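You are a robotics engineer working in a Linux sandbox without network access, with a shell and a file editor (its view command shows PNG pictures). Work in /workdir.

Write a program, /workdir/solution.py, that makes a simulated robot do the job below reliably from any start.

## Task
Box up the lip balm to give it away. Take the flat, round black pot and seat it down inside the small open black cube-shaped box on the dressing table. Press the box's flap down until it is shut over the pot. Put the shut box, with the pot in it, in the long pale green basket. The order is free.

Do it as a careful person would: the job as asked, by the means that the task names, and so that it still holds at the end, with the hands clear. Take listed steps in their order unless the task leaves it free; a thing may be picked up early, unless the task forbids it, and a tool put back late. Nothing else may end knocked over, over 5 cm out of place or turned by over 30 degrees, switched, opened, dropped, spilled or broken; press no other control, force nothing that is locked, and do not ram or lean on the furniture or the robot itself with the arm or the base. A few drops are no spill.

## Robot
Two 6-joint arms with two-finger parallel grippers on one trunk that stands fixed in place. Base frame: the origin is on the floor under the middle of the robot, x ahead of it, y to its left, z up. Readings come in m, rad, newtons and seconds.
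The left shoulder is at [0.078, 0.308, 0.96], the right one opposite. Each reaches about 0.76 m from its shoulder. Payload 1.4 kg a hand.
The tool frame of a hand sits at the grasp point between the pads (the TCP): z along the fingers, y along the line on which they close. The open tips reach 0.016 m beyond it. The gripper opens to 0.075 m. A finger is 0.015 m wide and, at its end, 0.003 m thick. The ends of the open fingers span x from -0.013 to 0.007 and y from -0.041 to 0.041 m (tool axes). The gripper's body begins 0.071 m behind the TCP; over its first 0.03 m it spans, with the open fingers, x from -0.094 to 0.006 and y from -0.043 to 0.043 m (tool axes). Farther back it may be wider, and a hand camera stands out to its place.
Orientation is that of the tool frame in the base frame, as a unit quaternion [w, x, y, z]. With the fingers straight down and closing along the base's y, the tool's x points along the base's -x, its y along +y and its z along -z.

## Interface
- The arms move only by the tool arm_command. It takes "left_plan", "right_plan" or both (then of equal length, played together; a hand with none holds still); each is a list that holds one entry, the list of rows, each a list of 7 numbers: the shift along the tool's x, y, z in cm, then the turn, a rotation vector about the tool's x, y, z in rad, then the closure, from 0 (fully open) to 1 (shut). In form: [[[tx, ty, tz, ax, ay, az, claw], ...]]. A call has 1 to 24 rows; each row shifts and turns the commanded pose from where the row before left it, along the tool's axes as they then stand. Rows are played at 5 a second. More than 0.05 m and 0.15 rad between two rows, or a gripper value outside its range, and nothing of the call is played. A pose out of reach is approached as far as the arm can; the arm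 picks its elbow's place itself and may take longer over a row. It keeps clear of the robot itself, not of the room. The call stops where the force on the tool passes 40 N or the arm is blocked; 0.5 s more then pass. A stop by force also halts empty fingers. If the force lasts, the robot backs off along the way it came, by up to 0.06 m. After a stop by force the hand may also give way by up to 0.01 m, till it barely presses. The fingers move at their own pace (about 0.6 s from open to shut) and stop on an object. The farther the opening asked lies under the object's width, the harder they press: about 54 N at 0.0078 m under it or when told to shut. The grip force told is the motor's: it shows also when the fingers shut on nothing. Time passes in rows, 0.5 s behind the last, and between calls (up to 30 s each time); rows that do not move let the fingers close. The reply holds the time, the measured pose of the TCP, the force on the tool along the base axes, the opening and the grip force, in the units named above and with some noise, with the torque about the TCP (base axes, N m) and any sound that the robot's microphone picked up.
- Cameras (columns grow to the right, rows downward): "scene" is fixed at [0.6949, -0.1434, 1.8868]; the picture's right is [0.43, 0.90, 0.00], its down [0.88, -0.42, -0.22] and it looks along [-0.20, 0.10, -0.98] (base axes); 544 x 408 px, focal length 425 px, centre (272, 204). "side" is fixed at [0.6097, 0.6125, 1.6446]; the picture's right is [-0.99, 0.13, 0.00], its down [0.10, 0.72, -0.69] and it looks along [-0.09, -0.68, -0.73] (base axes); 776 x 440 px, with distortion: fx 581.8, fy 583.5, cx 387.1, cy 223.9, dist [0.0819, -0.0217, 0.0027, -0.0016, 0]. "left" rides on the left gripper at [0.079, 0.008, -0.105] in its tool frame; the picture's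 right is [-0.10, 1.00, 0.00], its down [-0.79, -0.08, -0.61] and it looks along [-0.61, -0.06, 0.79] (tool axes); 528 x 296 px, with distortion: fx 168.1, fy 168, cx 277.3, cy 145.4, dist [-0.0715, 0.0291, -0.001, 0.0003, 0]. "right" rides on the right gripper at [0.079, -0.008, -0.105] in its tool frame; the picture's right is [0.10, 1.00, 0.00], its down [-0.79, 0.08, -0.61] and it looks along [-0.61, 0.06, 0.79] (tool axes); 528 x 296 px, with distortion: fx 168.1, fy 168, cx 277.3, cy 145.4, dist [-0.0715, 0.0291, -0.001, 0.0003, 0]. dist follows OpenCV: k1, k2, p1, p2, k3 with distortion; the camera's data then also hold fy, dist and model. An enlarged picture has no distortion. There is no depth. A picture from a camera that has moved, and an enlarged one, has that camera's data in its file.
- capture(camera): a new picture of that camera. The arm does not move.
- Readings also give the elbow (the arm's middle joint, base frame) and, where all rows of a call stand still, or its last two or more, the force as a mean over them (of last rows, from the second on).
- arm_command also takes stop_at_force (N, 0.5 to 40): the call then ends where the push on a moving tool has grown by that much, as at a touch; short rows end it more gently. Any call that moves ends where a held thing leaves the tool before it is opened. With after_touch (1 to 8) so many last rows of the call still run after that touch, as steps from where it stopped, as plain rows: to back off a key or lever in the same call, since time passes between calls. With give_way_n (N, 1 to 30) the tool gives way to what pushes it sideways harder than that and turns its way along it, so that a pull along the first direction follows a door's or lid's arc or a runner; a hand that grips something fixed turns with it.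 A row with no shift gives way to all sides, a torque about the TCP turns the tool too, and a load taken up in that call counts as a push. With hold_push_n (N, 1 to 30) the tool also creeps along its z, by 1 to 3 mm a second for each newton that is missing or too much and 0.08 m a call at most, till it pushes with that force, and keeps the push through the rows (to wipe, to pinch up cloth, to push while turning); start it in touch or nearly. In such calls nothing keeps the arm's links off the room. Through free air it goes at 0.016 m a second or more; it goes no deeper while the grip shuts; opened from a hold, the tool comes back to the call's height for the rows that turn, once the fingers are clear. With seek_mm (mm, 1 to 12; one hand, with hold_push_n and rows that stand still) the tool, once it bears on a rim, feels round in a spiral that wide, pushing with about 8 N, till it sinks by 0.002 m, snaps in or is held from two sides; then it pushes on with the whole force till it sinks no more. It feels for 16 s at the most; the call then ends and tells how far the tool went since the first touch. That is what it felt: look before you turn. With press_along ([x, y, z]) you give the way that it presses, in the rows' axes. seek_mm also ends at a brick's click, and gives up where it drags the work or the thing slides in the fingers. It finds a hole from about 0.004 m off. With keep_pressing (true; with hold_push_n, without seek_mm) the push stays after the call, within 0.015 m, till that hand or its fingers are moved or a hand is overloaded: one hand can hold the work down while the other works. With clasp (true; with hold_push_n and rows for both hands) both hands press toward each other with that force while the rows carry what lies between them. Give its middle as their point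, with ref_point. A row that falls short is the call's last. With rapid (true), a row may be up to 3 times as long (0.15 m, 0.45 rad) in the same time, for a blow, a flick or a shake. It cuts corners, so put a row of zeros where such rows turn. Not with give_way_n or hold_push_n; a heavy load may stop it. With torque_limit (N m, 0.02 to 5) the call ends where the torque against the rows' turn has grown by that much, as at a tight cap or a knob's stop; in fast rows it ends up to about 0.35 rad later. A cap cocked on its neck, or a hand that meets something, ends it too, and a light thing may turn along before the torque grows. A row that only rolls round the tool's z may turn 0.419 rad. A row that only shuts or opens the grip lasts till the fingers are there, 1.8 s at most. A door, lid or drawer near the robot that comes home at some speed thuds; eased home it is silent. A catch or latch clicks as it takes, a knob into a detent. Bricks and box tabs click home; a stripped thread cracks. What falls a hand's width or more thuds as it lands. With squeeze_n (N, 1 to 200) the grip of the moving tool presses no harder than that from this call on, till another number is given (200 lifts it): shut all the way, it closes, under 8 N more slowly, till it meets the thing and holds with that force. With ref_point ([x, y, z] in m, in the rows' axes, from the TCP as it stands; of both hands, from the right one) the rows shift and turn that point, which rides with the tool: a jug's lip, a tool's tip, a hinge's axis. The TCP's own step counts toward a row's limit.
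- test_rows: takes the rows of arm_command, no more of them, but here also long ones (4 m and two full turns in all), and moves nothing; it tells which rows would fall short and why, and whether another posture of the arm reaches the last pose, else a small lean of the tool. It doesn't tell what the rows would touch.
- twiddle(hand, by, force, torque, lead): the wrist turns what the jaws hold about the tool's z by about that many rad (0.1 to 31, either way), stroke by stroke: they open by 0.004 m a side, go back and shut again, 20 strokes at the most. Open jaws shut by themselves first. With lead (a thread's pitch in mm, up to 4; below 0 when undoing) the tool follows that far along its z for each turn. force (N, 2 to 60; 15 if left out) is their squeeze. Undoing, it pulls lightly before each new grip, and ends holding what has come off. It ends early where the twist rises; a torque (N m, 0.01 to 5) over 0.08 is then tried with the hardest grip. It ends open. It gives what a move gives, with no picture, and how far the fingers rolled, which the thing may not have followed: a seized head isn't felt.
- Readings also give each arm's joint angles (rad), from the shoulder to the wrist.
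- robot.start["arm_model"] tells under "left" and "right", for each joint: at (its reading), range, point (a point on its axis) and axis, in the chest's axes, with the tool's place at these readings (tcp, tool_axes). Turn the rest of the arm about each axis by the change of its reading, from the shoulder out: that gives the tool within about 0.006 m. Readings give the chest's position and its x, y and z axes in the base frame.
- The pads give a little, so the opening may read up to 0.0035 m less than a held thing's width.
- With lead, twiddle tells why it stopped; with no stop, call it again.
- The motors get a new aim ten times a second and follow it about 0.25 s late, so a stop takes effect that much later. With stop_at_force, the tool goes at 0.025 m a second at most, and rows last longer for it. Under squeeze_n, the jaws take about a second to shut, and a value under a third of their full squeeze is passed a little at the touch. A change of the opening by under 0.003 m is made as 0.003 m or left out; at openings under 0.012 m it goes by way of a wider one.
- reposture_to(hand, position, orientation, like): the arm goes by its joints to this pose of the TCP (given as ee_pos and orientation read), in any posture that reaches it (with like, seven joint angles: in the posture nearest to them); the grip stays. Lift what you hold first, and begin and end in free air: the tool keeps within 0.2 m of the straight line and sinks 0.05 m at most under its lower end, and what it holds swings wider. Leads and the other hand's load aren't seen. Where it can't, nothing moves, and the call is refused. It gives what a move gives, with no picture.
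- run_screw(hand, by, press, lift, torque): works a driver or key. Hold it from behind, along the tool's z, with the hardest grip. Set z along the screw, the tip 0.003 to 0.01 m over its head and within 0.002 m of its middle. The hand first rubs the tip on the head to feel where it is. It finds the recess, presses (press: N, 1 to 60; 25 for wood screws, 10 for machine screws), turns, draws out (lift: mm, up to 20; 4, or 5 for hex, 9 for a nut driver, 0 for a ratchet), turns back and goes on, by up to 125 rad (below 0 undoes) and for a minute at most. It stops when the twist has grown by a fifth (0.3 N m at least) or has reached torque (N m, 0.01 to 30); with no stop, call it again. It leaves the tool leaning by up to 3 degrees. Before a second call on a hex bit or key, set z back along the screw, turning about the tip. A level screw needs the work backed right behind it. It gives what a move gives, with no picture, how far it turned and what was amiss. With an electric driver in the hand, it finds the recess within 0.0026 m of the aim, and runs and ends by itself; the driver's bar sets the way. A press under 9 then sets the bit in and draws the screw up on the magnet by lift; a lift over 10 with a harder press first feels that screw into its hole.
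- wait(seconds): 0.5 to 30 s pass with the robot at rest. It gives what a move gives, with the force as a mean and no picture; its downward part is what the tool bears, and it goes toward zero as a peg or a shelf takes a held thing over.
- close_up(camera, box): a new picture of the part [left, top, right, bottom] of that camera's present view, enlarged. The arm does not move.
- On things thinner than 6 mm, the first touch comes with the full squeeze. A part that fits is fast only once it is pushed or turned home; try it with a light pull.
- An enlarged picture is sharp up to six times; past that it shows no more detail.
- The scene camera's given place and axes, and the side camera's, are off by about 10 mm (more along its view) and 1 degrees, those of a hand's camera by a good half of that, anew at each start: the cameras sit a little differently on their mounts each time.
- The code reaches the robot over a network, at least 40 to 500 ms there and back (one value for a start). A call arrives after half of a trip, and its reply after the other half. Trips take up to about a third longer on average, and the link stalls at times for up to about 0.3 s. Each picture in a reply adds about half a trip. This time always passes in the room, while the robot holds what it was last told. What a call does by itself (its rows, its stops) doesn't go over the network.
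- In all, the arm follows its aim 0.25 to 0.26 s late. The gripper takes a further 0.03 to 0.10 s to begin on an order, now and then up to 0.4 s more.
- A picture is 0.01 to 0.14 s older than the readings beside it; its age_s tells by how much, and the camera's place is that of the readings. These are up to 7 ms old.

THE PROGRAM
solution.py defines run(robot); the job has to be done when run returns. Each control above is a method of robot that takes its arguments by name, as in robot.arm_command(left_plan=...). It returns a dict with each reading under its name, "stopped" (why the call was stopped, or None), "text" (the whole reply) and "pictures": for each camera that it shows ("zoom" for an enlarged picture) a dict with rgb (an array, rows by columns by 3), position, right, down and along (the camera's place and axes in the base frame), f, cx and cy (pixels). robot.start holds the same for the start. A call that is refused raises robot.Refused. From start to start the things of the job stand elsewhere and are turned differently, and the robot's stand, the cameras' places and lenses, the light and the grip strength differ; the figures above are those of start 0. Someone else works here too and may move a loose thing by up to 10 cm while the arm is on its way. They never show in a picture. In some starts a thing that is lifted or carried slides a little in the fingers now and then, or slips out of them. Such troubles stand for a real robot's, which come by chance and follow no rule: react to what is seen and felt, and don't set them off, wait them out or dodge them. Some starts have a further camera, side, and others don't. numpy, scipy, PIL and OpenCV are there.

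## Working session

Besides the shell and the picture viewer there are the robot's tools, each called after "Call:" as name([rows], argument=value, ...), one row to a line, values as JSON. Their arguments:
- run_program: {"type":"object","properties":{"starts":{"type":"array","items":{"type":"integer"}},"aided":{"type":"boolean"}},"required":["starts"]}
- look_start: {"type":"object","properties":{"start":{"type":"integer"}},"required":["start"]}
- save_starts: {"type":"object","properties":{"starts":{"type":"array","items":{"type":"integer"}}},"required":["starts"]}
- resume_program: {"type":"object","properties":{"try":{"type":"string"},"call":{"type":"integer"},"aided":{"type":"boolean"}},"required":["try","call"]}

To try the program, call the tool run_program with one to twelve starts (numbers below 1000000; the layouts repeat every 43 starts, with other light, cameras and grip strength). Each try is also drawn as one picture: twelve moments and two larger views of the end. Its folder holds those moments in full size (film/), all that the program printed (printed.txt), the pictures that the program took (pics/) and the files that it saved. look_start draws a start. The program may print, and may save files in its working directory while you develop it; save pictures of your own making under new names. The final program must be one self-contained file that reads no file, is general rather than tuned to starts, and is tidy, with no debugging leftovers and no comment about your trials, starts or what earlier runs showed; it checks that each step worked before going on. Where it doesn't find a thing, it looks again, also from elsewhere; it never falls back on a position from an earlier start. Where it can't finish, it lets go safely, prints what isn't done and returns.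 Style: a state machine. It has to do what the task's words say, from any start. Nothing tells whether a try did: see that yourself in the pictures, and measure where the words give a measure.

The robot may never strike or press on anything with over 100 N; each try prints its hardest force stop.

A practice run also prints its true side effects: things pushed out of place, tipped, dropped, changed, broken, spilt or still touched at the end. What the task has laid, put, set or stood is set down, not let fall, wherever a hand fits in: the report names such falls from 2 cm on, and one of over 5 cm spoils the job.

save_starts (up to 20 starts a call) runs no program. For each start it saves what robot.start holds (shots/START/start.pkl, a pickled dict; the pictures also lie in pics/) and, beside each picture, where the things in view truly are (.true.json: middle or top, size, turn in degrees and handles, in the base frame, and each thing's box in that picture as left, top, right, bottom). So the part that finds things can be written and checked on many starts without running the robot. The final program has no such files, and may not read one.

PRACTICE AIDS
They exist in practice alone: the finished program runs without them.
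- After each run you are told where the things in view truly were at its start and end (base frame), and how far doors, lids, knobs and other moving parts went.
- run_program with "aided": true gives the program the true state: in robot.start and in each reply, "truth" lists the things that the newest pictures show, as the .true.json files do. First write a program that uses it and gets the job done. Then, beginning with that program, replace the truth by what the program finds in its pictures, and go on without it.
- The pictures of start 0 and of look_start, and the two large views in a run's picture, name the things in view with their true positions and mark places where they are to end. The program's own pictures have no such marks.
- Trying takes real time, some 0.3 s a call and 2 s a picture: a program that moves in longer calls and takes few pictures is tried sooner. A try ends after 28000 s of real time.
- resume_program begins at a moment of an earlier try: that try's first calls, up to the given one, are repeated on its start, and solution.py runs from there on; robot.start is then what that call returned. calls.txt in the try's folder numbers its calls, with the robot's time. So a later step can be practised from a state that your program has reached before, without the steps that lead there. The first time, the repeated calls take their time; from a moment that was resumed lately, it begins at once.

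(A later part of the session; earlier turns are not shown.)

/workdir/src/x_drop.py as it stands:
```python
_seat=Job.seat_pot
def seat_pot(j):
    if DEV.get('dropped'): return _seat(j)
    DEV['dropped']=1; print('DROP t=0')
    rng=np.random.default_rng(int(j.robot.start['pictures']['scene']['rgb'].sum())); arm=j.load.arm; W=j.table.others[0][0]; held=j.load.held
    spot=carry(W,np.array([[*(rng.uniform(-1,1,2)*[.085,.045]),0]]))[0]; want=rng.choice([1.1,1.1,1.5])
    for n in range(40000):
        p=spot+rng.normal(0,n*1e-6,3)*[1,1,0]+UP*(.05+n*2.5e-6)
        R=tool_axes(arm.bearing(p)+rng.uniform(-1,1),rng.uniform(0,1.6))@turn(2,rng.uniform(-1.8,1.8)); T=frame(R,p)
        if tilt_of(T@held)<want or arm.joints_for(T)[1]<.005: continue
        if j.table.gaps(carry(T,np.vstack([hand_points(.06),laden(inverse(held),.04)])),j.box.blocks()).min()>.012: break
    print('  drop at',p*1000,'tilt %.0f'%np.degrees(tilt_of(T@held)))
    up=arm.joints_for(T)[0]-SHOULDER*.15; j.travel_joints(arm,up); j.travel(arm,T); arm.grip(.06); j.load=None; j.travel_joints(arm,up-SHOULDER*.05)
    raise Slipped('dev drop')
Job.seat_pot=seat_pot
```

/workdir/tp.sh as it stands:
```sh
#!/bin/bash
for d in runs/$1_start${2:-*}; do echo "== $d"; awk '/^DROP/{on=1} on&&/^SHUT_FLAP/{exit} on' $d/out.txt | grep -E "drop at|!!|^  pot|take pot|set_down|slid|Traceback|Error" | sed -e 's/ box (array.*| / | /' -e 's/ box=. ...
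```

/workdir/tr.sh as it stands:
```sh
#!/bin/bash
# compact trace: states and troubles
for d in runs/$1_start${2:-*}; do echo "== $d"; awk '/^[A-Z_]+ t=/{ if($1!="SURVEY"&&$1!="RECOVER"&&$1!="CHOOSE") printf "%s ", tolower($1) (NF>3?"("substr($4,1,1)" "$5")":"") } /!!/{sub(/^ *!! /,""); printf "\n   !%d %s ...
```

```bash
cd /workdir; cat src/x_log.py | sed -n 1,100p; ./mk.sh x_log.py x_drop.py
```

```text
# ---- dev logging (not part of the final program)
import pickle,sys,time,traceback
np.set_printoptions(precision=1,suppress=True,linewidth=200)
U=np.array([1000,1000,1000,57.3,57.3,57.3]); IMS=[]; LOG=[]; DEV={'truth':{}}
def draw(view,shape,pose,covered):
    im=(255*(view.rgb/255)**.6).astype('u1').copy()
    try:
        w,n,_=outline(view,shape,pose); P=view.project(carry(pose,w@np.vstack([p.points for p in shape]))); o,c=find_edges(view,P,n,2.5)
        for p,oo,cc in zip(P,o,c): cv2.circle(im,(int(p[0]+.5),int(p[1]+.5)),1,(0,255,0) if cc and abs(oo)<.9 else (255,0,0) if cc else (0,100,255),-1)
    except Exception as e: pass
    return im
def note(im,text):
    im=cv2.resize(im,(int(im.shape[1]*222/im.shape[0]),222),interpolation=cv2.INTER_AREA)[:,:396].copy(); cv2.putText(im,f'{len(IMS)} {text}',(4,14),0,.5,(255,255,0),1); IMS.append(im)
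def dump():
    for k in range(0,len(IMS),30):
        ims=IMS[k:k+30]; M=np.zeros((222*((len(ims)+4)//5),396*5,3),'u1')
        for i,im in enumerate(ims): M[222*(i//5):222*(i//5+1),396*(i%5):396*(i%5)+im.shape[1]]=im
        cv2.imwrite(f'm{k//30}.jpg',M[...,::-1])
    pickle.dump(LOG,open('log.pkl','wb'))
FITS=[]; _fit=fit
def fit(view,shape_at,pose,angle,spread,**a):
    F=_fit(view,shape_at,pose,angle,spread,**a); FITS.append((view,shape_at,pose,angle,view.covered,F if F.hits else None,view.pose)); return F
def flush(tag):
    views=[]
    for f in FITS:
        if not any(f[0] is v for v in views): views.append(f[0])
    for v in views:
        fs=[f for f in FITS if f[0] is v]; b=max(fs,key=lambda f:f[5].share if f[5] else -1); F=b[5]
        print('    #%d %s'%(len(IMS),tag),' '.join('%.2f'%f[5].share if f[5] else '-' for f in (fs if len(fs)<12 else [b])),('hits %d fl %.0f sd %s'%(F.hits,np.degrees(F.angle),np.sqrt(np.diag(F.doubt))[:3]*1000)) if F else '')
        LOG.append(dict(n=len(IMS),tag=tag,jpg=cv2.imencode('.png',v.rgb)[1],f=v.f,c=v.centre+.5,pose=v.pose,cov=np.packbits(b[4]),guess=[(f[2],f[3]) for f in fs],fit=F and tuple(F),truth=dict(DEV['truth'])))
        note(draw(v,b[1](F.angle if F else b[3]),F.pose if F else b[2],b[4]),tag)
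    FITS.clear()
def tr():
    T=DEV['truth']; return ' '.join('%s=%s'%(k.split()[-1],T[k].get('now') if 'flap' in k else (T[k].get('centre'),T[k].get('yaw'),T[k].get('tilt'))) for k in('lip balm pot','lip balm box','lip balm box flap') if k in T)
def dd(T,arm): return 'p%.0f sw%.0f'%(np.degrees(pitch_of(T)),np.degrees(wrap(yaw_of(T)+np.pi-arm.bearing(T[:3,3]))))
def hook(cls,name,before=None,after=None):
    f=getattr(cls,name)
    def g(self,*a,**k):
        if before: before(self,*a,**k)
        try: r=f(self,*a,**k)
        except Exception as e:
            flush(name)
            if not getattr(e,'told',0): print('  !! %s in %s: %s'%(type(e).__name__,name,e)); e.told=1
            raise
        if after: after(self,r,*a,**k)
        return r
    g.__name__=name; setattr(cls,name,g)
for n in('survey','search','get_bearings','choose','move_box','fetch_pot','right_pot','drag_pot','seat_pot','shut_flap','deliver','recover','give_up','finish'):
    hook(Job,n,lambda j,n=n:print(n.upper(),'t=%.0f real=%.0f'%(DEV.get('t',0),time.time()-DEV['t0']),('%s %.1f w=%s'%(j.plan.arm.name,j.plan.cost,j.plan.width)) if n in('move_box','fetch_pot','right_pot','drag_pot','shut_flap','deliver') else ''))
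def _id(j,r,*a):
    flush('scene'); b=j.box; print('  pot',j.pot and (j.pot.place*1000,round(np.degrees(j.pot.angle)),round(np.degrees(yaw_of(j.pot.pose)))),'box',b and (b.place*1000,round(np.degrees(yaw_of(b.pose))),round(np.degrees(b.angle)),b.votes is not None and b.votes*100),'packed',j.packed,'shut',j.shut,'|',tr())
hook(Job,'spot_things',after=_id)
_fil=Box.filled
def _filled(v,p): print('    filled %.3f'%np.median(np.r_[0,v.shades(carry(p,square(.008,POT_HEIGHT)))])); return _fil(v,p)
Box.filled=staticmethod(_filled)
hook(Arm,'calibrate',after=lambda a,r:flush('cal '+a.name))
hook(Job,'sight',after=lambda j,r,arm,th,*a:flush(arm.name[0]+' '+th.name))
hook(Arm,'learn',lambda a,F,M,sp:print('      miss',to_step(inverse(M)@a.pose@F.pose)*U,'yaw %.0f'%np.degrees(yaw_of(M))))
def _fl(j): DEV['h']=j.load.held
def _fl2(j,r):
    flush('held'); g=inverse(j.load.held); print('      slid',to_step(inverse(DEV['h'])@j.load.held)*U,'tip',carry(g,FINGERTIP[None])[0]*1000,'pitch %.0f'%np.degrees(pitch_of(g)),'w %.1f'%(j.load.arm.opening*1000),tr())
hook(Job,'feel_load',_fl,_fl2)
hook(Job,'take',lambda j,p,th,h:print('  take',th.name,round(np.degrees(th.angle)),'cost %.1f w %.0f spare %.0f'%(p.cost,p.width*1000,p.spare*1000),dd(th.pose@p.grip,p.arm),'tip',carry(p.grip,FINGERTIP[None])[0]*1000))
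hook(Job,'set_down',lambda j,p,h,m:print('  set_down',p.goal[:3,3]*1000,dd(p.goal@p.grip,j.load.arm),'cost %.1f tilt %.0f'%(p.cost,np.degrees(pitch_of(p.grip)-pitch_of(inverse(j.load.held))))))
hook(Job,'let_go',lambda j,*a,**k:print('  let_go at',(j.load.arm.pose@j.load.held)[:3,3]*1000,'in box',(inverse(j.box.pose)@j.load.arm.pose@j.load.held)[:3,3]*1000))
def _st(a,r,p,t,w,n,short=0): m=a.steer(p,t)-SHOULDER*short; print('      settle',r,np.array([m[3]*200,m[4]*200,m[1]*550]),'calls',DEV['n']-DEV['n0'])
hook(Arm,'settle',lambda a,*k:DEV.update(n0=DEV['n']),_st)
def _dip(a,r,x): j=DEV['job']; print('      dip %.1f'%(x*1000),'lead %.0f'%(a.lead[1]*1000),(inverse(j.box.pose)@a.pose@(j.load.held[:,3] if j.load else np.r_[FINGERTIP,1]))[:3]*1000,a.clicked)
hook(Arm,'dip',after=_dip)
def _lp(j,r,*a): F=LOG[-1]['fit']; print('      lowered',r,F and to_step(inverse(F[0])@j.load.held)[:3]*1000,'box moved',F and to_step(inverse(j.box.pose)@j.load.arm.pose@F[0])*U,tr())
hook(Job,'lower_pot',after=_lp)
hook(Job,'over_box',after=lambda j,r:print('  over_box',dd(r,j.load.arm),'hinge rel %.0f'%np.degrees(wrap(yaw_of(j.box.pose)-yaw_of(r)-np.pi))))
hook(Planner,'lookout',after=lambda p,r,arm,pose,th,*a:print('      lookout',dd(r,arm),'tip',(carry(r,FINGERTIP[None])[0]-th.place)*1000,'low %.0f'%(1000*(carry(r,hand_points(arm.opening))[:,2].min()-th.peak))))
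def _g0(a,*k): DEV['p0']=a.pose
def _g1(a,r,o,*k):
    if o==0: print('      grip moved hand',(a.pose[:3,3]-DEV['p0'][:3,3])*1000)
hook(Arm,'grip',_g0,_g1)
class Spy:
    def __init__(s,r): s.r=r; s.start=r.start; s.Refused=r.Refused
    def __getattr__(s,n):
        def g(**k):
            r=getattr(s.r,n)(**k); DEV['n']+=1
            if 't' in r: DEV['t']=r['t']
            if 'truth' in r and r.get('pictures'): DEV['truth']={t['name']:t for t in r['truth']}
            if n=='capture': LOG.append(dict(tag='capture',pic=r['pictures']['scene'],fit=None,truth=dict(DEV['truth'])))
            if n=='arm_command':
                ex=[l for l in r['text'].split('\n') if not l.startswith(('t:','left_','right_','chest')) and 'joints allow' not in l]
                if ex: print('   says',ex)
            return r
        return g
def run(robot):
    out=sys.stdout; sys.stdout=open('out.txt','w',buffering=1); DEV.update(t0=time.time(),n=0)
    try: DEV['job']=j=Job(Spy(robot)); j.run()
    except Exception: traceback.print_exc(file=sys.stdout)
    finally: flush('end'); dump(); print('setbacks',j.setbacks,'moves',j.moves,'delivered',j.delivered,'calls',DEV['n'],file=out)
```

Call:
run_program(starts=[4,15,2,22,33,40,9,27], aided=true)

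```text
start 4: the program ran to its end; ended at 618 s after 260 calls; force stops 0; side effects: none; picture: runs/027_start4/film.png
truly, at the start (base frame, m): lip balm pot middle [0.63, 0.25, 0.764], turned -90.0 degrees; lip balm box middle [0.557, 0.004, 0.77], turned -114.0 degrees; lip balm box flap middle [0.581, -0.007, 0.813], turned to 105.0 degrees (shut 0.0, open 170.0); give away basket top [0.714, -0.15, 0.752], turned 131.0 degrees; give away basket middle [0.714, -0.15, 0.778], turned 131.0 degrees
truly, at the end (base frame, m): lip balm pot middle [0.665, -0.092, 0.766], turned -67.0 degrees; lip balm box middle [0.664, -0.092, 0.773], turned -138.0 degrees; lip balm box flap middle [0.664, -0.092, 0.794], turned to 0.0 degrees (shut 0.0, open 170.0); give away basket top [0.714, -0.15, 0.752], turned 131.0 degrees
truly, parts that move: lip balm box flap turns from 0 (shut) to 170 (open) degrees: 105 at the start, -0 to 105 on the way, 0 at the end; lipstick carton flap turns from 0 (shut) to 170 (open) degrees: -0 at the start, -0 to -0 on the way, -0 at the end; lipstick bullet slides from 0 (shut) to 16 (open) mm: -0 at the start, -0 to -0 on the way, -0 at the end; lipstick twist barrel turns from 0 (shut) to 360 (open) degrees: -0 at the start, -0 to -0 on the way, -0 at the end; lipstick twist barrel turns from 0 (shut) to 360 (open) degrees: -0 at the start, -0 to -0 on the way, -0 at the end; lipstick carton flap turns from 0 (shut) to 170 (open) degrees: -0 at the start, -0 to -0 on the way, -0 at the end; lipstick twist barrel turns from 0 (shut) to 360 (open) degrees: -0 at the start, -0 to -0 on the way, -0 at the end; lipstick carton flap turns from 0 (shut) to 170 (open) degrees: -0 at the start, -0 to -0 on the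 way, -0 at the end
setbacks 3 moves 0 delivered True calls 260

start 15: the program ran to its end; ended at 412 s after 201 calls; force stops 0; side effects: none; picture: runs/027_start15/film.png
truly, at the start (base frame, m): lip balm pot middle [0.58, 0.2, 0.764], turned -90.0 degrees; lip balm box middle [0.627, -0.034, 0.77], turned 75.0 degrees; lip balm box flap middle [0.602, -0.027, 0.813], turned to 105.0 degrees (shut 0.0, open 170.0); give away basket top [0.555, -0.277, 0.752], turned -37.0 degrees; give away basket middle [0.555, -0.277, 0.778], turned -37.0 degrees
truly, at the end (base frame, m): lip balm pot middle [0.496, -0.233, 0.766], turned -13.0 degrees; lip balm box middle [0.497, -0.232, 0.773], turned -127.0 degrees; lip balm box flap middle [0.497, -0.232, 0.794], turned to 0.0 degrees (shut 0.0, open 170.0); give away basket top [0.556, -0.277, 0.752], turned -37.0 degrees; balm pot lid middle [0.496, -0.233, 0.776], turned -13.0 degrees; give away basket middle [0.556, -0.277, 0.778], turned -37.0 degrees; slim liquid lipstick wand cap middle [0.21, 0.794, 0.652], turned -9.0 degrees; slim liquid lipstick wand cap middle [0.192, 0.796, 0.651], turned 17.0 degrees; slim liquid lipstick wand cap middle [0.2, 0.807, 0.652], turned -47.0 degrees; slim liquid lipstick wand cap middle [0.16, 0.8, 0.652], turned 0.0 degrees; lip palette box middle [0.241, 0.769, 0.64], turned 123.0 degrees; slim liquid lipstick wand cap middle [0.17, 0.812, 0.652], turned 35.0 degrees; slim liquid lipstick wand cap middle [0.186, 0.818, 0.652], turned -83.0 degrees
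truly, parts that move: lip balm box flap turns from 0 (shut) to 170 (open) degrees: 105 at the start, -0 to 105.1 on the way, 0 at the end; parcel scale tare button slides from 0 (shut) to 2 (open) mm: -0 at the start, -0 to -0 on the way, -0 at the end; lipstick carton flap turns from 0 (shut) to 170 (open) degrees: -0 at the start, -0 to -0 on the way, -0 at the end; lipstick carton flap turns from 0 (shut) to 170 (open) degrees: -0 at the start, -0 to -0 on the way, -0 at the end; lipstick carton flap turns from 0 (shut) to 170 (open) degrees: -0 at the start, -0 to -0 on the way, -0 at the end; right unit top drawer slides from 0 (shut) to 400 (open) mm: 0 at the start, 0 to 0 on the way, 0 at the end; right unit second drawer slides from 0 (shut) to 400 (open) mm: 0 at the start, 0 to 0 on the way, 0 at the end
setbacks 1 moves 1 delivered True calls 201

start 2: the program ran to its end; ended at 402 s after 165 calls; force stops 0; side effects: none; picture: runs/027_start2/film.png
truly, at the start (base frame, m): lip balm pot middle [0.58, 0.2, 0.764], turned -90.0 degrees; lip balm box middle [0.671, -0.015, 0.77], turned 89.0 degrees; lip balm box flap middle [0.645, -0.014, 0.813], turned to 105.0 degrees (shut 0.0, open 170.0); give away basket top [0.59, -0.161, 0.752], turned 164.0 degrees; give away basket middle [0.59, -0.161, 0.778], turned 164.0 degrees
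truly, at the end (base frame, m): lip balm pot middle [0.52, -0.142, 0.77], turned -61.0 degrees; lip balm box middle [0.52, -0.142, 0.773], turned -106.0 degrees; lip balm box flap middle [0.52, -0.142, 0.794], turned to 0.0 degrees (shut 0.0, open 170.0); give away basket top [0.59, -0.161, 0.752], turned 164.0 degrees; slim liquid lipstick wand cap middle [0.21, 0.794, 0.652], turned -9.0 degrees; slim liquid lipstick wand cap middle [0.192, 0.796, 0.651], turned 17.0 degrees; slim liquid lipstick wand cap middle [0.2, 0.807, 0.652], turned -47.0 degrees; slim liquid lipstick wand cap middle [0.16, 0.8, 0.652], turned 0.0 degrees; lip palette box middle [0.241, 0.769, 0.64], turned 123.0 degrees; slim liquid lipstick wand cap middle [0.17, 0.812, 0.652], turned 35.0 degrees
truly, parts that move: lip balm box flap turns from 0 (shut) to 170 (open) degrees: 105 at the start, -0 to 105 on the way, 0 at the end; parcel scale tare button slides from 0 (shut) to 2 (open) mm: -0 at the start, -0 to -0 on the way, -0 at the end; lipstick carton flap turns from 0 (shut) to 170 (open) degrees: -0 at the start, -0 to -0 on the way, -0 at the end; lipstick carton flap turns from 0 (shut) to 170 (open) degrees: -0 at the start, -0 to -0 on the way, -0 at the end; lipstick carton flap turns from 0 (shut) to 170 (open) degrees: -0 at the start, -0 to -0 on the way, -0 at the end; right unit top drawer slides from 0 (shut) to 400 (open) mm: 0 at the start, 0 to 0 on the way, 0 at the end
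setbacks 1 moves 1 delivered True calls 165

start 22: the program ran to its end; ended at 211 s after 102 calls; force stops 0; side effects: held tube was pushed out of place; picture: runs/027_start22/film.png
truly, at the start (base frame, m): lip balm pot middle [0.68, 0.15, 0.764], turned -90.0 degrees; lip balm box middle [0.642, -0.063, 0.77], turned 117.0 degrees; lip balm box flap middle [0.619, -0.075, 0.813], turned to 105.0 degrees (shut 0.0, open 170.0); give away basket top [0.649, -0.355, 0.752], turned 92.0 degrees; give away basket middle [0.649, -0.355, 0.778], turned 92.0 degrees; slim liquid lipstick wand cap middle [0.292, 0.746, 0.651], turned 17.0 degrees; slim liquid lipstick wand cap middle [0.31, 0.744, 0.652], turned -9.0 degrees; slim liquid lipstick wand cap middle [0.26, 0.75, 0.652], turned 0.0 degrees; slim liquid lipstick wand cap middle [0.3, 0.757, 0.652], turned -47.0 degrees; slim liquid lipstick wand cap middle [0.22, 0.753, 0.652], turned -32.0 degrees; slim liquid lipstick wand cap middle [0.27, 0.762, 0.652], turned 35.0 degrees; lip palette box middle [0.341, 0.719, 0.64], turned 123.0 degrees; slim liquid lipstick wand cap middle [0.286, 0.768, 0.652], turned -83.0 degrees
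truly, at the end (base frame, m): lip balm pot middle [0.844, 0.2, 0.761], turned 88.0 degrees; lip balm box middle [0.595, -0.051, 0.77], turned -179.0 degrees; lip balm box flap middle [0.596, -0.077, 0.813], turned to 105.0 degrees (shut 0.0, open 170.0); give away basket top [0.649, -0.355, 0.752], turned 92.0 degrees; slim liquid lipstick wand cap middle [0.292, 0.746, 0.651], turned 17.0 degrees; slim liquid lipstick wand cap middle [0.26, 0.75, 0.652], turned 0.0 degrees; slim liquid lipstick wand cap middle [0.31, 0.744, 0.652], turned -9.0 degrees; slim liquid lipstick wand cap middle [0.22, 0.753, 0.652], turned -32.0 degrees; slim liquid lipstick wand cap middle [0.3, 0.757, 0.652], turned -47.0 degrees; slim liquid lipstick wand cap middle [0.27, 0.762, 0.652], turned 35.0 degrees; slim liquid lipstick wand cap middle [0.286, 0.768, 0.652], turned -83.0 degrees; short liquid lipstick wand cap middle [0.235, 0.754, 0.64], turned 19.0 degrees; lip palette box middle [0.341, 0.719, 0.64], turned 123.0 degrees; slim liquid lipstick wand cap middle [0.293, 0.781, 0.652], turned 32.0 degrees; slim liquid lipstick wand cap middle [0.267, 0.776, 0.645], turned 13.0 degrees; slim liquid lipstick wand cap middle [0.31, 0.78, 0.652], turned -41.0 degrees
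truly, parts that move: lip balm box flap turns from 0 (shut) to 170 (open) degrees: 105 at the start, 105 to 105 on the way, 105 at the end; lipstick carton flap turns from 0 (shut) to 170 (open) degrees: -0 at the start, -0 to -0 on the way, -0 at the end; lipstick carton flap turns from 0 (shut) to 170 (open) degrees: -0 at the start, -0 to -0 on the way, -0 at the end; lipstick carton flap turns from 0 (shut) to 170 (open) degrees: -0 at the start, -0 to -0 on the way, -0 at the end
setbacks 10 moves 1 delivered False calls 102

start 33: the program ran to its end; ended at 570 s after 244 calls; force stops 0; side effects: none; picture: runs/027_start33/film.png
truly, at the start (base frame, m): lip balm pot middle [0.63, 0.2, 0.764], turned -90.0 degrees; lip balm box middle [0.69, 0.005, 0.77], turned 170.0 degrees; lip balm box flap middle [0.686, -0.021, 0.813], turned to 105.0 degrees (shut 0.0, open 170.0); give away basket top [0.748, -0.278, 0.752], turned 158.0 degrees; slim liquid lipstick wand cap middle [0.26, 0.794, 0.652], turned -9.0 degrees; slim liquid lipstick wand cap middle [0.242, 0.796, 0.651], turned 17.0 degrees
truly, at the end (base frame, m): lip balm pot middle [0.679, -0.245, 0.766], turned -23.0 degrees; lip balm box middle [0.679, -0.245, 0.773], turned -120.0 degrees; lip balm box flap middle [0.679, -0.245, 0.794], turned to -0.0 degrees (shut 0.0, open 170.0); give away basket top [0.748, -0.278, 0.752], turned 158.0 degrees; slim liquid lipstick wand cap middle [0.242, 0.796, 0.651], turned 17.0 degrees; slim liquid lipstick wand cap middle [0.26, 0.794, 0.652], turned -9.0 degrees; slim liquid lipstick wand cap middle [0.21, 0.8, 0.652], turned 0.0 degrees; slim liquid lipstick wand cap middle [0.25, 0.807, 0.652], turned -47.0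 degrees; slim liquid lipstick wand cap middle [0.17, 0.803, 0.652], turned -32.0 degrees; lip palette box middle [0.291, 0.769, 0.64], turned 123.0 degrees; slim liquid lipstick wand cap middle [0.22, 0.812, 0.652], turned 35.0 degrees
truly, parts that move: lip balm box flap turns from 0 (shut) to 170 (open) degrees: 105 at the start, -0 to 105 on the way, -0 at the end; lipstick carton flap turns from 0 (shut) to 170 (open) degrees: -0 at the start, -0 to -0 on the way, -0 at the end; lipstick carton flap turns from 0 (shut) to 170 (open) degrees: -0 at the start, -0 to -0 on the way, -0 at the end; lipstick carton flap turns from 0 (shut) to 170 (open) degrees: -0 at the start, -0 to -0 on the way, -0 at the end; parcel scale tare button slides from 0 (shut) to 2 (open) mm: -0 at the start, -0 to -0 on the way, -0 at the end; right unit top drawer slides from 0 (shut) to 400 (open) mm: 0 at the start, 0 to 0 on the way, 0 at the end; cooler door turns from 0 (shut) to 115 (open) degrees: 0 at the start, 0 to 0 on the way, 0 at the end; right unit second drawer slides from 0 (shut) to 400 (open) mm: 0 at the start, 0 to 0 on the way, 0 at the end
setbacks 4 moves 1 delivered True calls 244

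start 40: the program ran to its end; ended at 474 s after 194 calls; force stops 0; side effects: none; picture: runs/027_start40/film.png
truly, at the start (base frame, m): lip balm pot middle [0.63, 0.15, 0.764], turned -90.0 degrees; lip balm box middle [0.582, -0.12, 0.77], turned 39.0 degrees; lip balm box flap middle [0.565, -0.1, 0.813], turned to 105.0 degrees (shut 0.0, open 170.0); give away basket top [0.731, -0.191, 0.752], turned -94.0 degrees
truly, at the end (base frame, m): lip balm pot middle [0.725, -0.27, 0.766], turned 178.0 degrees; lip balm box middle [0.725, -0.269, 0.773], turned 177.0 degrees; lip balm box flap middle [0.725, -0.269, 0.794], turned to -0.0 degrees (shut 0.0, open 170.0); give away basket top [0.731, -0.191, 0.752], turned -93.0 degrees; slim liquid lipstick wand cap middle [0.242, 0.746, 0.651], turned 17.0 degrees; slim liquid lipstick wand cap middle [0.26, 0.744, 0.652], turned -9.0 degrees; slim liquid lipstick wand cap middle [0.21, 0.75, 0.652], turned 0.0 degrees; slim liquid lipstick wand cap middle [0.25, 0.757, 0.652], turned -47.0 degrees; slim liquid lipstick wand cap middle [0.17, 0.753, 0.652], turned -32.0 degrees; slim liquid lipstick wand cap middle [0.22, 0.762, 0.652], turned 35.0 degrees; slim liquid lipstick wand cap middle [0.236, 0.768, 0.652], turned -83.0 degrees; lip palette box middle [0.291, 0.719, 0.64], turned 123.0 degrees; short liquid lipstick wand cap middle [0.185, 0.754, 0.64], turned 19.0 degrees; slim liquid lipstick wand cap middle [0.26, 0.78, 0.652], turned -41.0 degrees; slim liquid lipstick wand cap middle [0.243, 0.781, 0.652], turned 32.0 degrees; slim liquid lipstick wand cap middle [0.294, 0.779, 0.65], turned 50.0 degrees
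truly, parts that move: lip balm box flap turns from 0 (shut) to 170 (open) degrees: 105 at the start, -0 to 105.1 on the way, -0 at the end; lipstick carton flap turns from 0 (shut) to 170 (open) degrees: -0 at the start, -0 to -0 on the way, -0 at the end; lipstick bullet slides from 0 (shut) to 16 (open) mm: -0 at the start, -0 to -0 on the way, -0 at the end; lipstick twist barrel turns from 0 (shut) to 360 (open) degrees: -0 at the start, -0 to -0 on the way, -0 at the end; lipstick carton flap turns from 0 (shut) to 170 (open) degrees: -0 at the start, -0 to -0 on the way, -0 at the end; lipstick carton flap turns from 0 (shut) to 170 (open) degrees: -0 at the start, -0 to -0 on the way, -0 at the end; parcel scale tare button slides from 0 (shut) to 2 (open) mm: -0 at the start, -0 to -0 on the way, -0 at the end; right unit top drawer slides from 0 (shut) to 400 (open) mm: 0 at the start, 0 to 0 on the way, 0 at the end
setbacks 1 moves 2 delivered True calls 194

start 9: the program ran to its end; ended at 559 s after 241 calls; force stops 0; side effects: none; picture: runs/027_start9/film.png
truly, at the start (base frame, m): lip balm pot middle [0.63, 0.2, 0.764], turned -90.0 degrees; lip balm box middle [0.666, -0.059, 0.77], turned -98.0 degrees; lip balm box flap middle [0.692, -0.063, 0.813], turned to 105.0 degrees (shut 0.0, open 170.0); give away basket top [0.665, -0.327, 0.752], turned 148.0 degrees
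truly, at the end (base frame, m): lip balm pot middle [0.603, -0.288, 0.766], turned 136.0 degrees; lip balm box middle [0.603, -0.289, 0.773], turned -123.0 degrees; lip balm box flap middle [0.603, -0.289, 0.794], turned to -0.0 degrees (shut 0.0, open 170.0); give away basket top [0.665, -0.327, 0.752], turned 148.0 degrees; slim liquid lipstick wand cap middle [0.26, 0.794, 0.652], turned -9.0 degrees; slim liquid lipstick wand cap middle [0.242, 0.796, 0.651], turned 17.0 degrees
truly, parts that move: lip balm box flap turns from 0 (shut) to 170 (open) degrees: 105 at the start, -0 to 105 on the way, -0 at the end; parcel scale tare button slides from 0 (shut) to 2 (open) mm: -0 at the start, -0 to -0 on the way, -0 at the end; right unit top drawer slides from 0 (shut) to 400 (open) mm: 0 at the start, 0 to 0 on the way, 0 at the end; lipstick carton flap turns from 0 (shut) to 170 (open) degrees: -0 at the start, -0 to -0 on the way, -0 at the end; cooler door turns from 0 (shut) to 115 (open) degrees: 0 at the start, 0 to 0 on the way, 0 at the end; right unit second drawer slides from 0 (shut) to 400 (open) mm: 0 at the start, 0 to 0 on the way, 0 at the end
setbacks 2 moves 1 delivered True calls 241

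start 27: the program ran to its end; ended at 501 s after 236 calls; force stops 0; side effects: none; picture: runs/027_start27/film.png
truly, at the start (base frame, m): lip balm pot middle [0.68, 0.2, 0.764], turned -90.0 degrees; lip balm box middle [0.705, -0.043, 0.77], turned 113.0 degrees; lip balm box flap middle [0.681, -0.053, 0.813], turned to 105.0 degrees (shut 0.0, open 170.0); give away basket top [0.659, -0.271, 0.752], turned 179.0 degrees
truly, at the end (base frame, m): lip balm pot middle [0.587, -0.272, 0.77], turned 114.0 degrees; lip balm box middle [0.587, -0.271, 0.773], turned 169.0 degrees; lip balm box flap middle [0.587, -0.271, 0.794], turned to -0.0 degrees (shut 0.0, open 170.0); give away basket top [0.659, -0.271, 0.752], turned 179.0 degrees; slim liquid lipstick wand cap middle [0.292, 0.796, 0.651], turned 17.0 degrees; slim liquid lipstick wand cap middle [0.26, 0.8, 0.652], turned 0.0 degrees; slim liquid lipstick wand cap middle [0.31, 0.794, 0.652], turned -9.0 degrees; slim liquid lipstick wand cap middle [0.22, 0.803, 0.652], turned -32.0 degrees; slim liquid lipstick wand cap middle [0.3, 0.807, 0.652], turned -47.0 degrees
truly, parts that move: lip balm box flap turns from 0 (shut) to 170 (open) degrees: 105 at the start, -0 to 105.4 on the way, -0 at the end; lipstick carton flap turns from 0 (shut) to 170 (open) degrees: -0 at the start, -0 to -0 on the way, -0 at the end; parcel scale tare button slides from 0 (shut) to 2 (open) mm: -0 at the start, -0 to -0 on the way, -0 at the end; lipstick carton flap turns from 0 (shut) to 170 (open) degrees: -0 at the start, -0 to -0 on the way, -0 at the end; lipstick carton flap turns from 0 (shut) to 170 (open) degrees: -0 at the start, -0 to -0 on the way, -0 at the end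; right unit top drawer slides from 0 (shut) to 400 (open) mm: 0 at the start, 0 to 0 on the way, 0 at the end; right unit second drawer slides from 0 (shut) to 400 (open) mm: 0 at the start, 0 to 0 on the way, 0 at the end
setbacks 1 moves 1 delivered True calls 236
```

```bash
cd /workdir; ./tr.sh 027 | cut -c1-330; ./tp.sh 027 22; ./tp.sh 027 2;  ./tp.sh 027 27
```

```text
== runs/027_start15
get_bearings move_box(r 5.7) fetch_pot(l 1.8) drop search fetch_pot(l 3.1) seat_pot shut_flap(r 0.4) deliver(r 0.7) finish Done: the pot is in the shut box, and the box is in the green basket.
== runs/027_start2
get_bearings move_box(r 6.3) fetch_pot(l 2.0) drop fetch_pot(l 2.3) seat_pot shut_flap(r 0.4) deliver(r 0.9) finish Done: the pot is in the shut box, and the box is in the green basket.
== runs/027_start22
get_bearings move_box(r 12.7) fetch_pot(l 3.8) drop 
   !71 Awkward in choose: there is no way to get at the pot

   !81 Awkward in choose: there is no way to get at the pot

give_up Not done: put the pot in the box; shut the flap; put the box in the green basket
== runs/027_start27
get_bearings move_box(r 13.8) fetch_pot(l 3.8) drop fetch_pot(l 0.2) drag_pot(l 0.3) fetch_pot(l 0.2) right_pot(l 36.9) fetch_pot(l 5.9) seat_pot get_bearings shut_flap(l 0.6) deliver(r 2.5) finish Done: the pot is in the shut box, and the box is in the green basket.
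== runs/027_start33
get_bearings move_box(l 12.8) fetch_pot(l 0.8) drop fetch_pot(l 2.2) 
   !83 Slipped in take: the left arm was stopped: stopped in row 6 (left hand): the held thing left the tool; the commanded pose is now t
search fetch_pot(l 3.0) seat_pot shut_flap(r 0.3) deliver(r 2.8) 
   !172 Slipped in take: the right arm was stopped: stopped in row 5 (right hand): the held thing left the tool; the commanded pose is now
deliver(r 4.6) 
   !195 Slipped in deliver: the right arm was stopped: stopped in row 10 (right hand): the held thing left the tool; the commanded pose is
get_bearings deliver(r 3.2) finish Done: the pot is in the shut box, and the box is in the green basket.
== runs/027_start4
get_bearings fetch_pot(l 0.2) drop fetch_pot(l 0.2) 
   !57 Unseen in fetch_pot: the left camera does not find the pot
get_bearings fetch_pot(l 0.2) right_pot(l 24.3) 
   !93 Unclear in take: the left camera does not find the pot
get_bearings fetch_pot(l 0.2) right_pot(l 22.2) fetch_pot(l 0.0) right_pot(l 1.3) fetch_pot(l 0.2) seat_pot shut_flap(l 0.5) deliver(r 1.3) finish Done: the pot is in the shut box, and the box is in the green basket.
== runs/027_start40
get_bearings move_box(r 9.4) fetch_pot(l 1.4) drop move_box(l 8.2) fetch_pot(l 4.8) seat_pot shut_flap(r 0.6) deliver(r 1.4) finish Done: the pot is in the shut box, and the box is in the green basket.
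== runs/027_start9
get_bearings move_box(l 4.3) fetch_pot(l 0.0) drop search fetch_pot(l 0.2) right_pot(l 15.7) 
   !85 Trouble in take: the fingers missed the pot
search fetch_pot(l 0.2) right_pot(l 13.9) fetch_pot(l 0.0) right_pot(l 1.2) fetch_pot(l 0.0) seat_pot shut_flap(l 0.3) deliver(r 1.2) finish Done: the pot is in the shut box, and the box is in the green basket.
== runs/027_start22
  drop at [754.6 109.1 857. ] tilt 95
  pot (([853.1, 204.9, 750. ]), 0, 0) | pot=([0.844, 0.2, 0.761], 88.0, 0)
  !! Awkward in choose: there is no way to get at the pot
== runs/027_start2
  drop at [595.2 280.1 853.6] tilt 86
  pot (([645.1, 246.5, 752. ]), 0, 0) | pot=([0.649, 0.246, 0.768], -57.0, 180)
  take pot 180 cost 2.4 w 37 spare 28 p30 sw0 tip [-1.5  0.1 12. ]
      slid [-0.7 -0.3  1.1 -0.2  0.   0. ] tip [-2.   0.3  8.5] pitch 30 w 36.2 pot=([0.643, 0.245, 0.819], -57.0, 178)
      slid [-0.6  0.2  0.3  0.   0.3 -0. ] tip [-1.5  0.1  8.1] pitch 30 w 35.8 pot=([0.515, -0.002, 0.886], -115.0, 176)
      slid [-0.2 -0.   0.1  0.   0.4 -0. ] tip [-1.3  0.2  8.1] pitch 30 w 35.8 pot=([0.515, -0.004, 0.892], -115.0, 176)
  pot None | pot=([0.515, -0.004, 0.767], -120.0, 180)
== runs/027_start27
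  drop at [682.6 170.8 802.8] tilt 66
  pot (([690. , 176.5, 752. ]), 90, 81) | pot=([0.69, 0.17, 0.771], -8.0, 90)
  pot (([676.3, 188. , 752. ]), 90, 130) | pot=([0.678, 0.182, 0.771], 40.0, 90)
  take pot 90 cost 36.9 w 37 spare 28 p40 sw-30 tip [ 1.5  0.3 12. ]
      slid [ 2.8  0.5  0.1 -0.1 -0.1 -3.8] tip [-1.4 -0.7 10.4] pitch 40 w 36.2 pot=([0.671, 0.187, 0.823], 55.0, 92)
  set_down [ 615.8 -142.6  761.7] p100 sw-150 cost 34.8 tilt 0
  pot (([ 612.3, -138.7,  750. ]), 0, 0) | pot=([0.614, -0.143, 0.765], 139.0, 180)
  take pot 180 cost 7.2 w 37 spare 11 p65 sw20 tip [-1.4  0.5 12. ]
      slid [ 1.9 -0.2  0.3 -0.2 -1.3 -0. ] tip [-2.1  0.2 10.8] pitch 64 w 36.2 pot=([0.614, -0.142, 0.815], 139.0, 177)
      slid [ 0.9  0.4  0.3 -0.4 -0.7 -0. ] tip [-2.9 -0.3 10.6] pitch 63 w 36.2 pot=([0.598, -0.045, 0.886], 96.0, 177)
  pot None | pot=([0.597, -0.052, 0.767], 101.0, 180)
```

```bash
cd /workdir; cp -r src src_027; ./mk.sh x_log.py; python3 -c "print([(s,s%43) for s in range(2002,2002+12*7,7)])"
```

```text
[(2002, 24), (2009, 31), (2016, 38), (2023, 2), (2030, 9), (2037, 16), (2044, 23), (2051, 30), (2058, 37), (2065, 1), (2072, 8), (2079, 15)]
```

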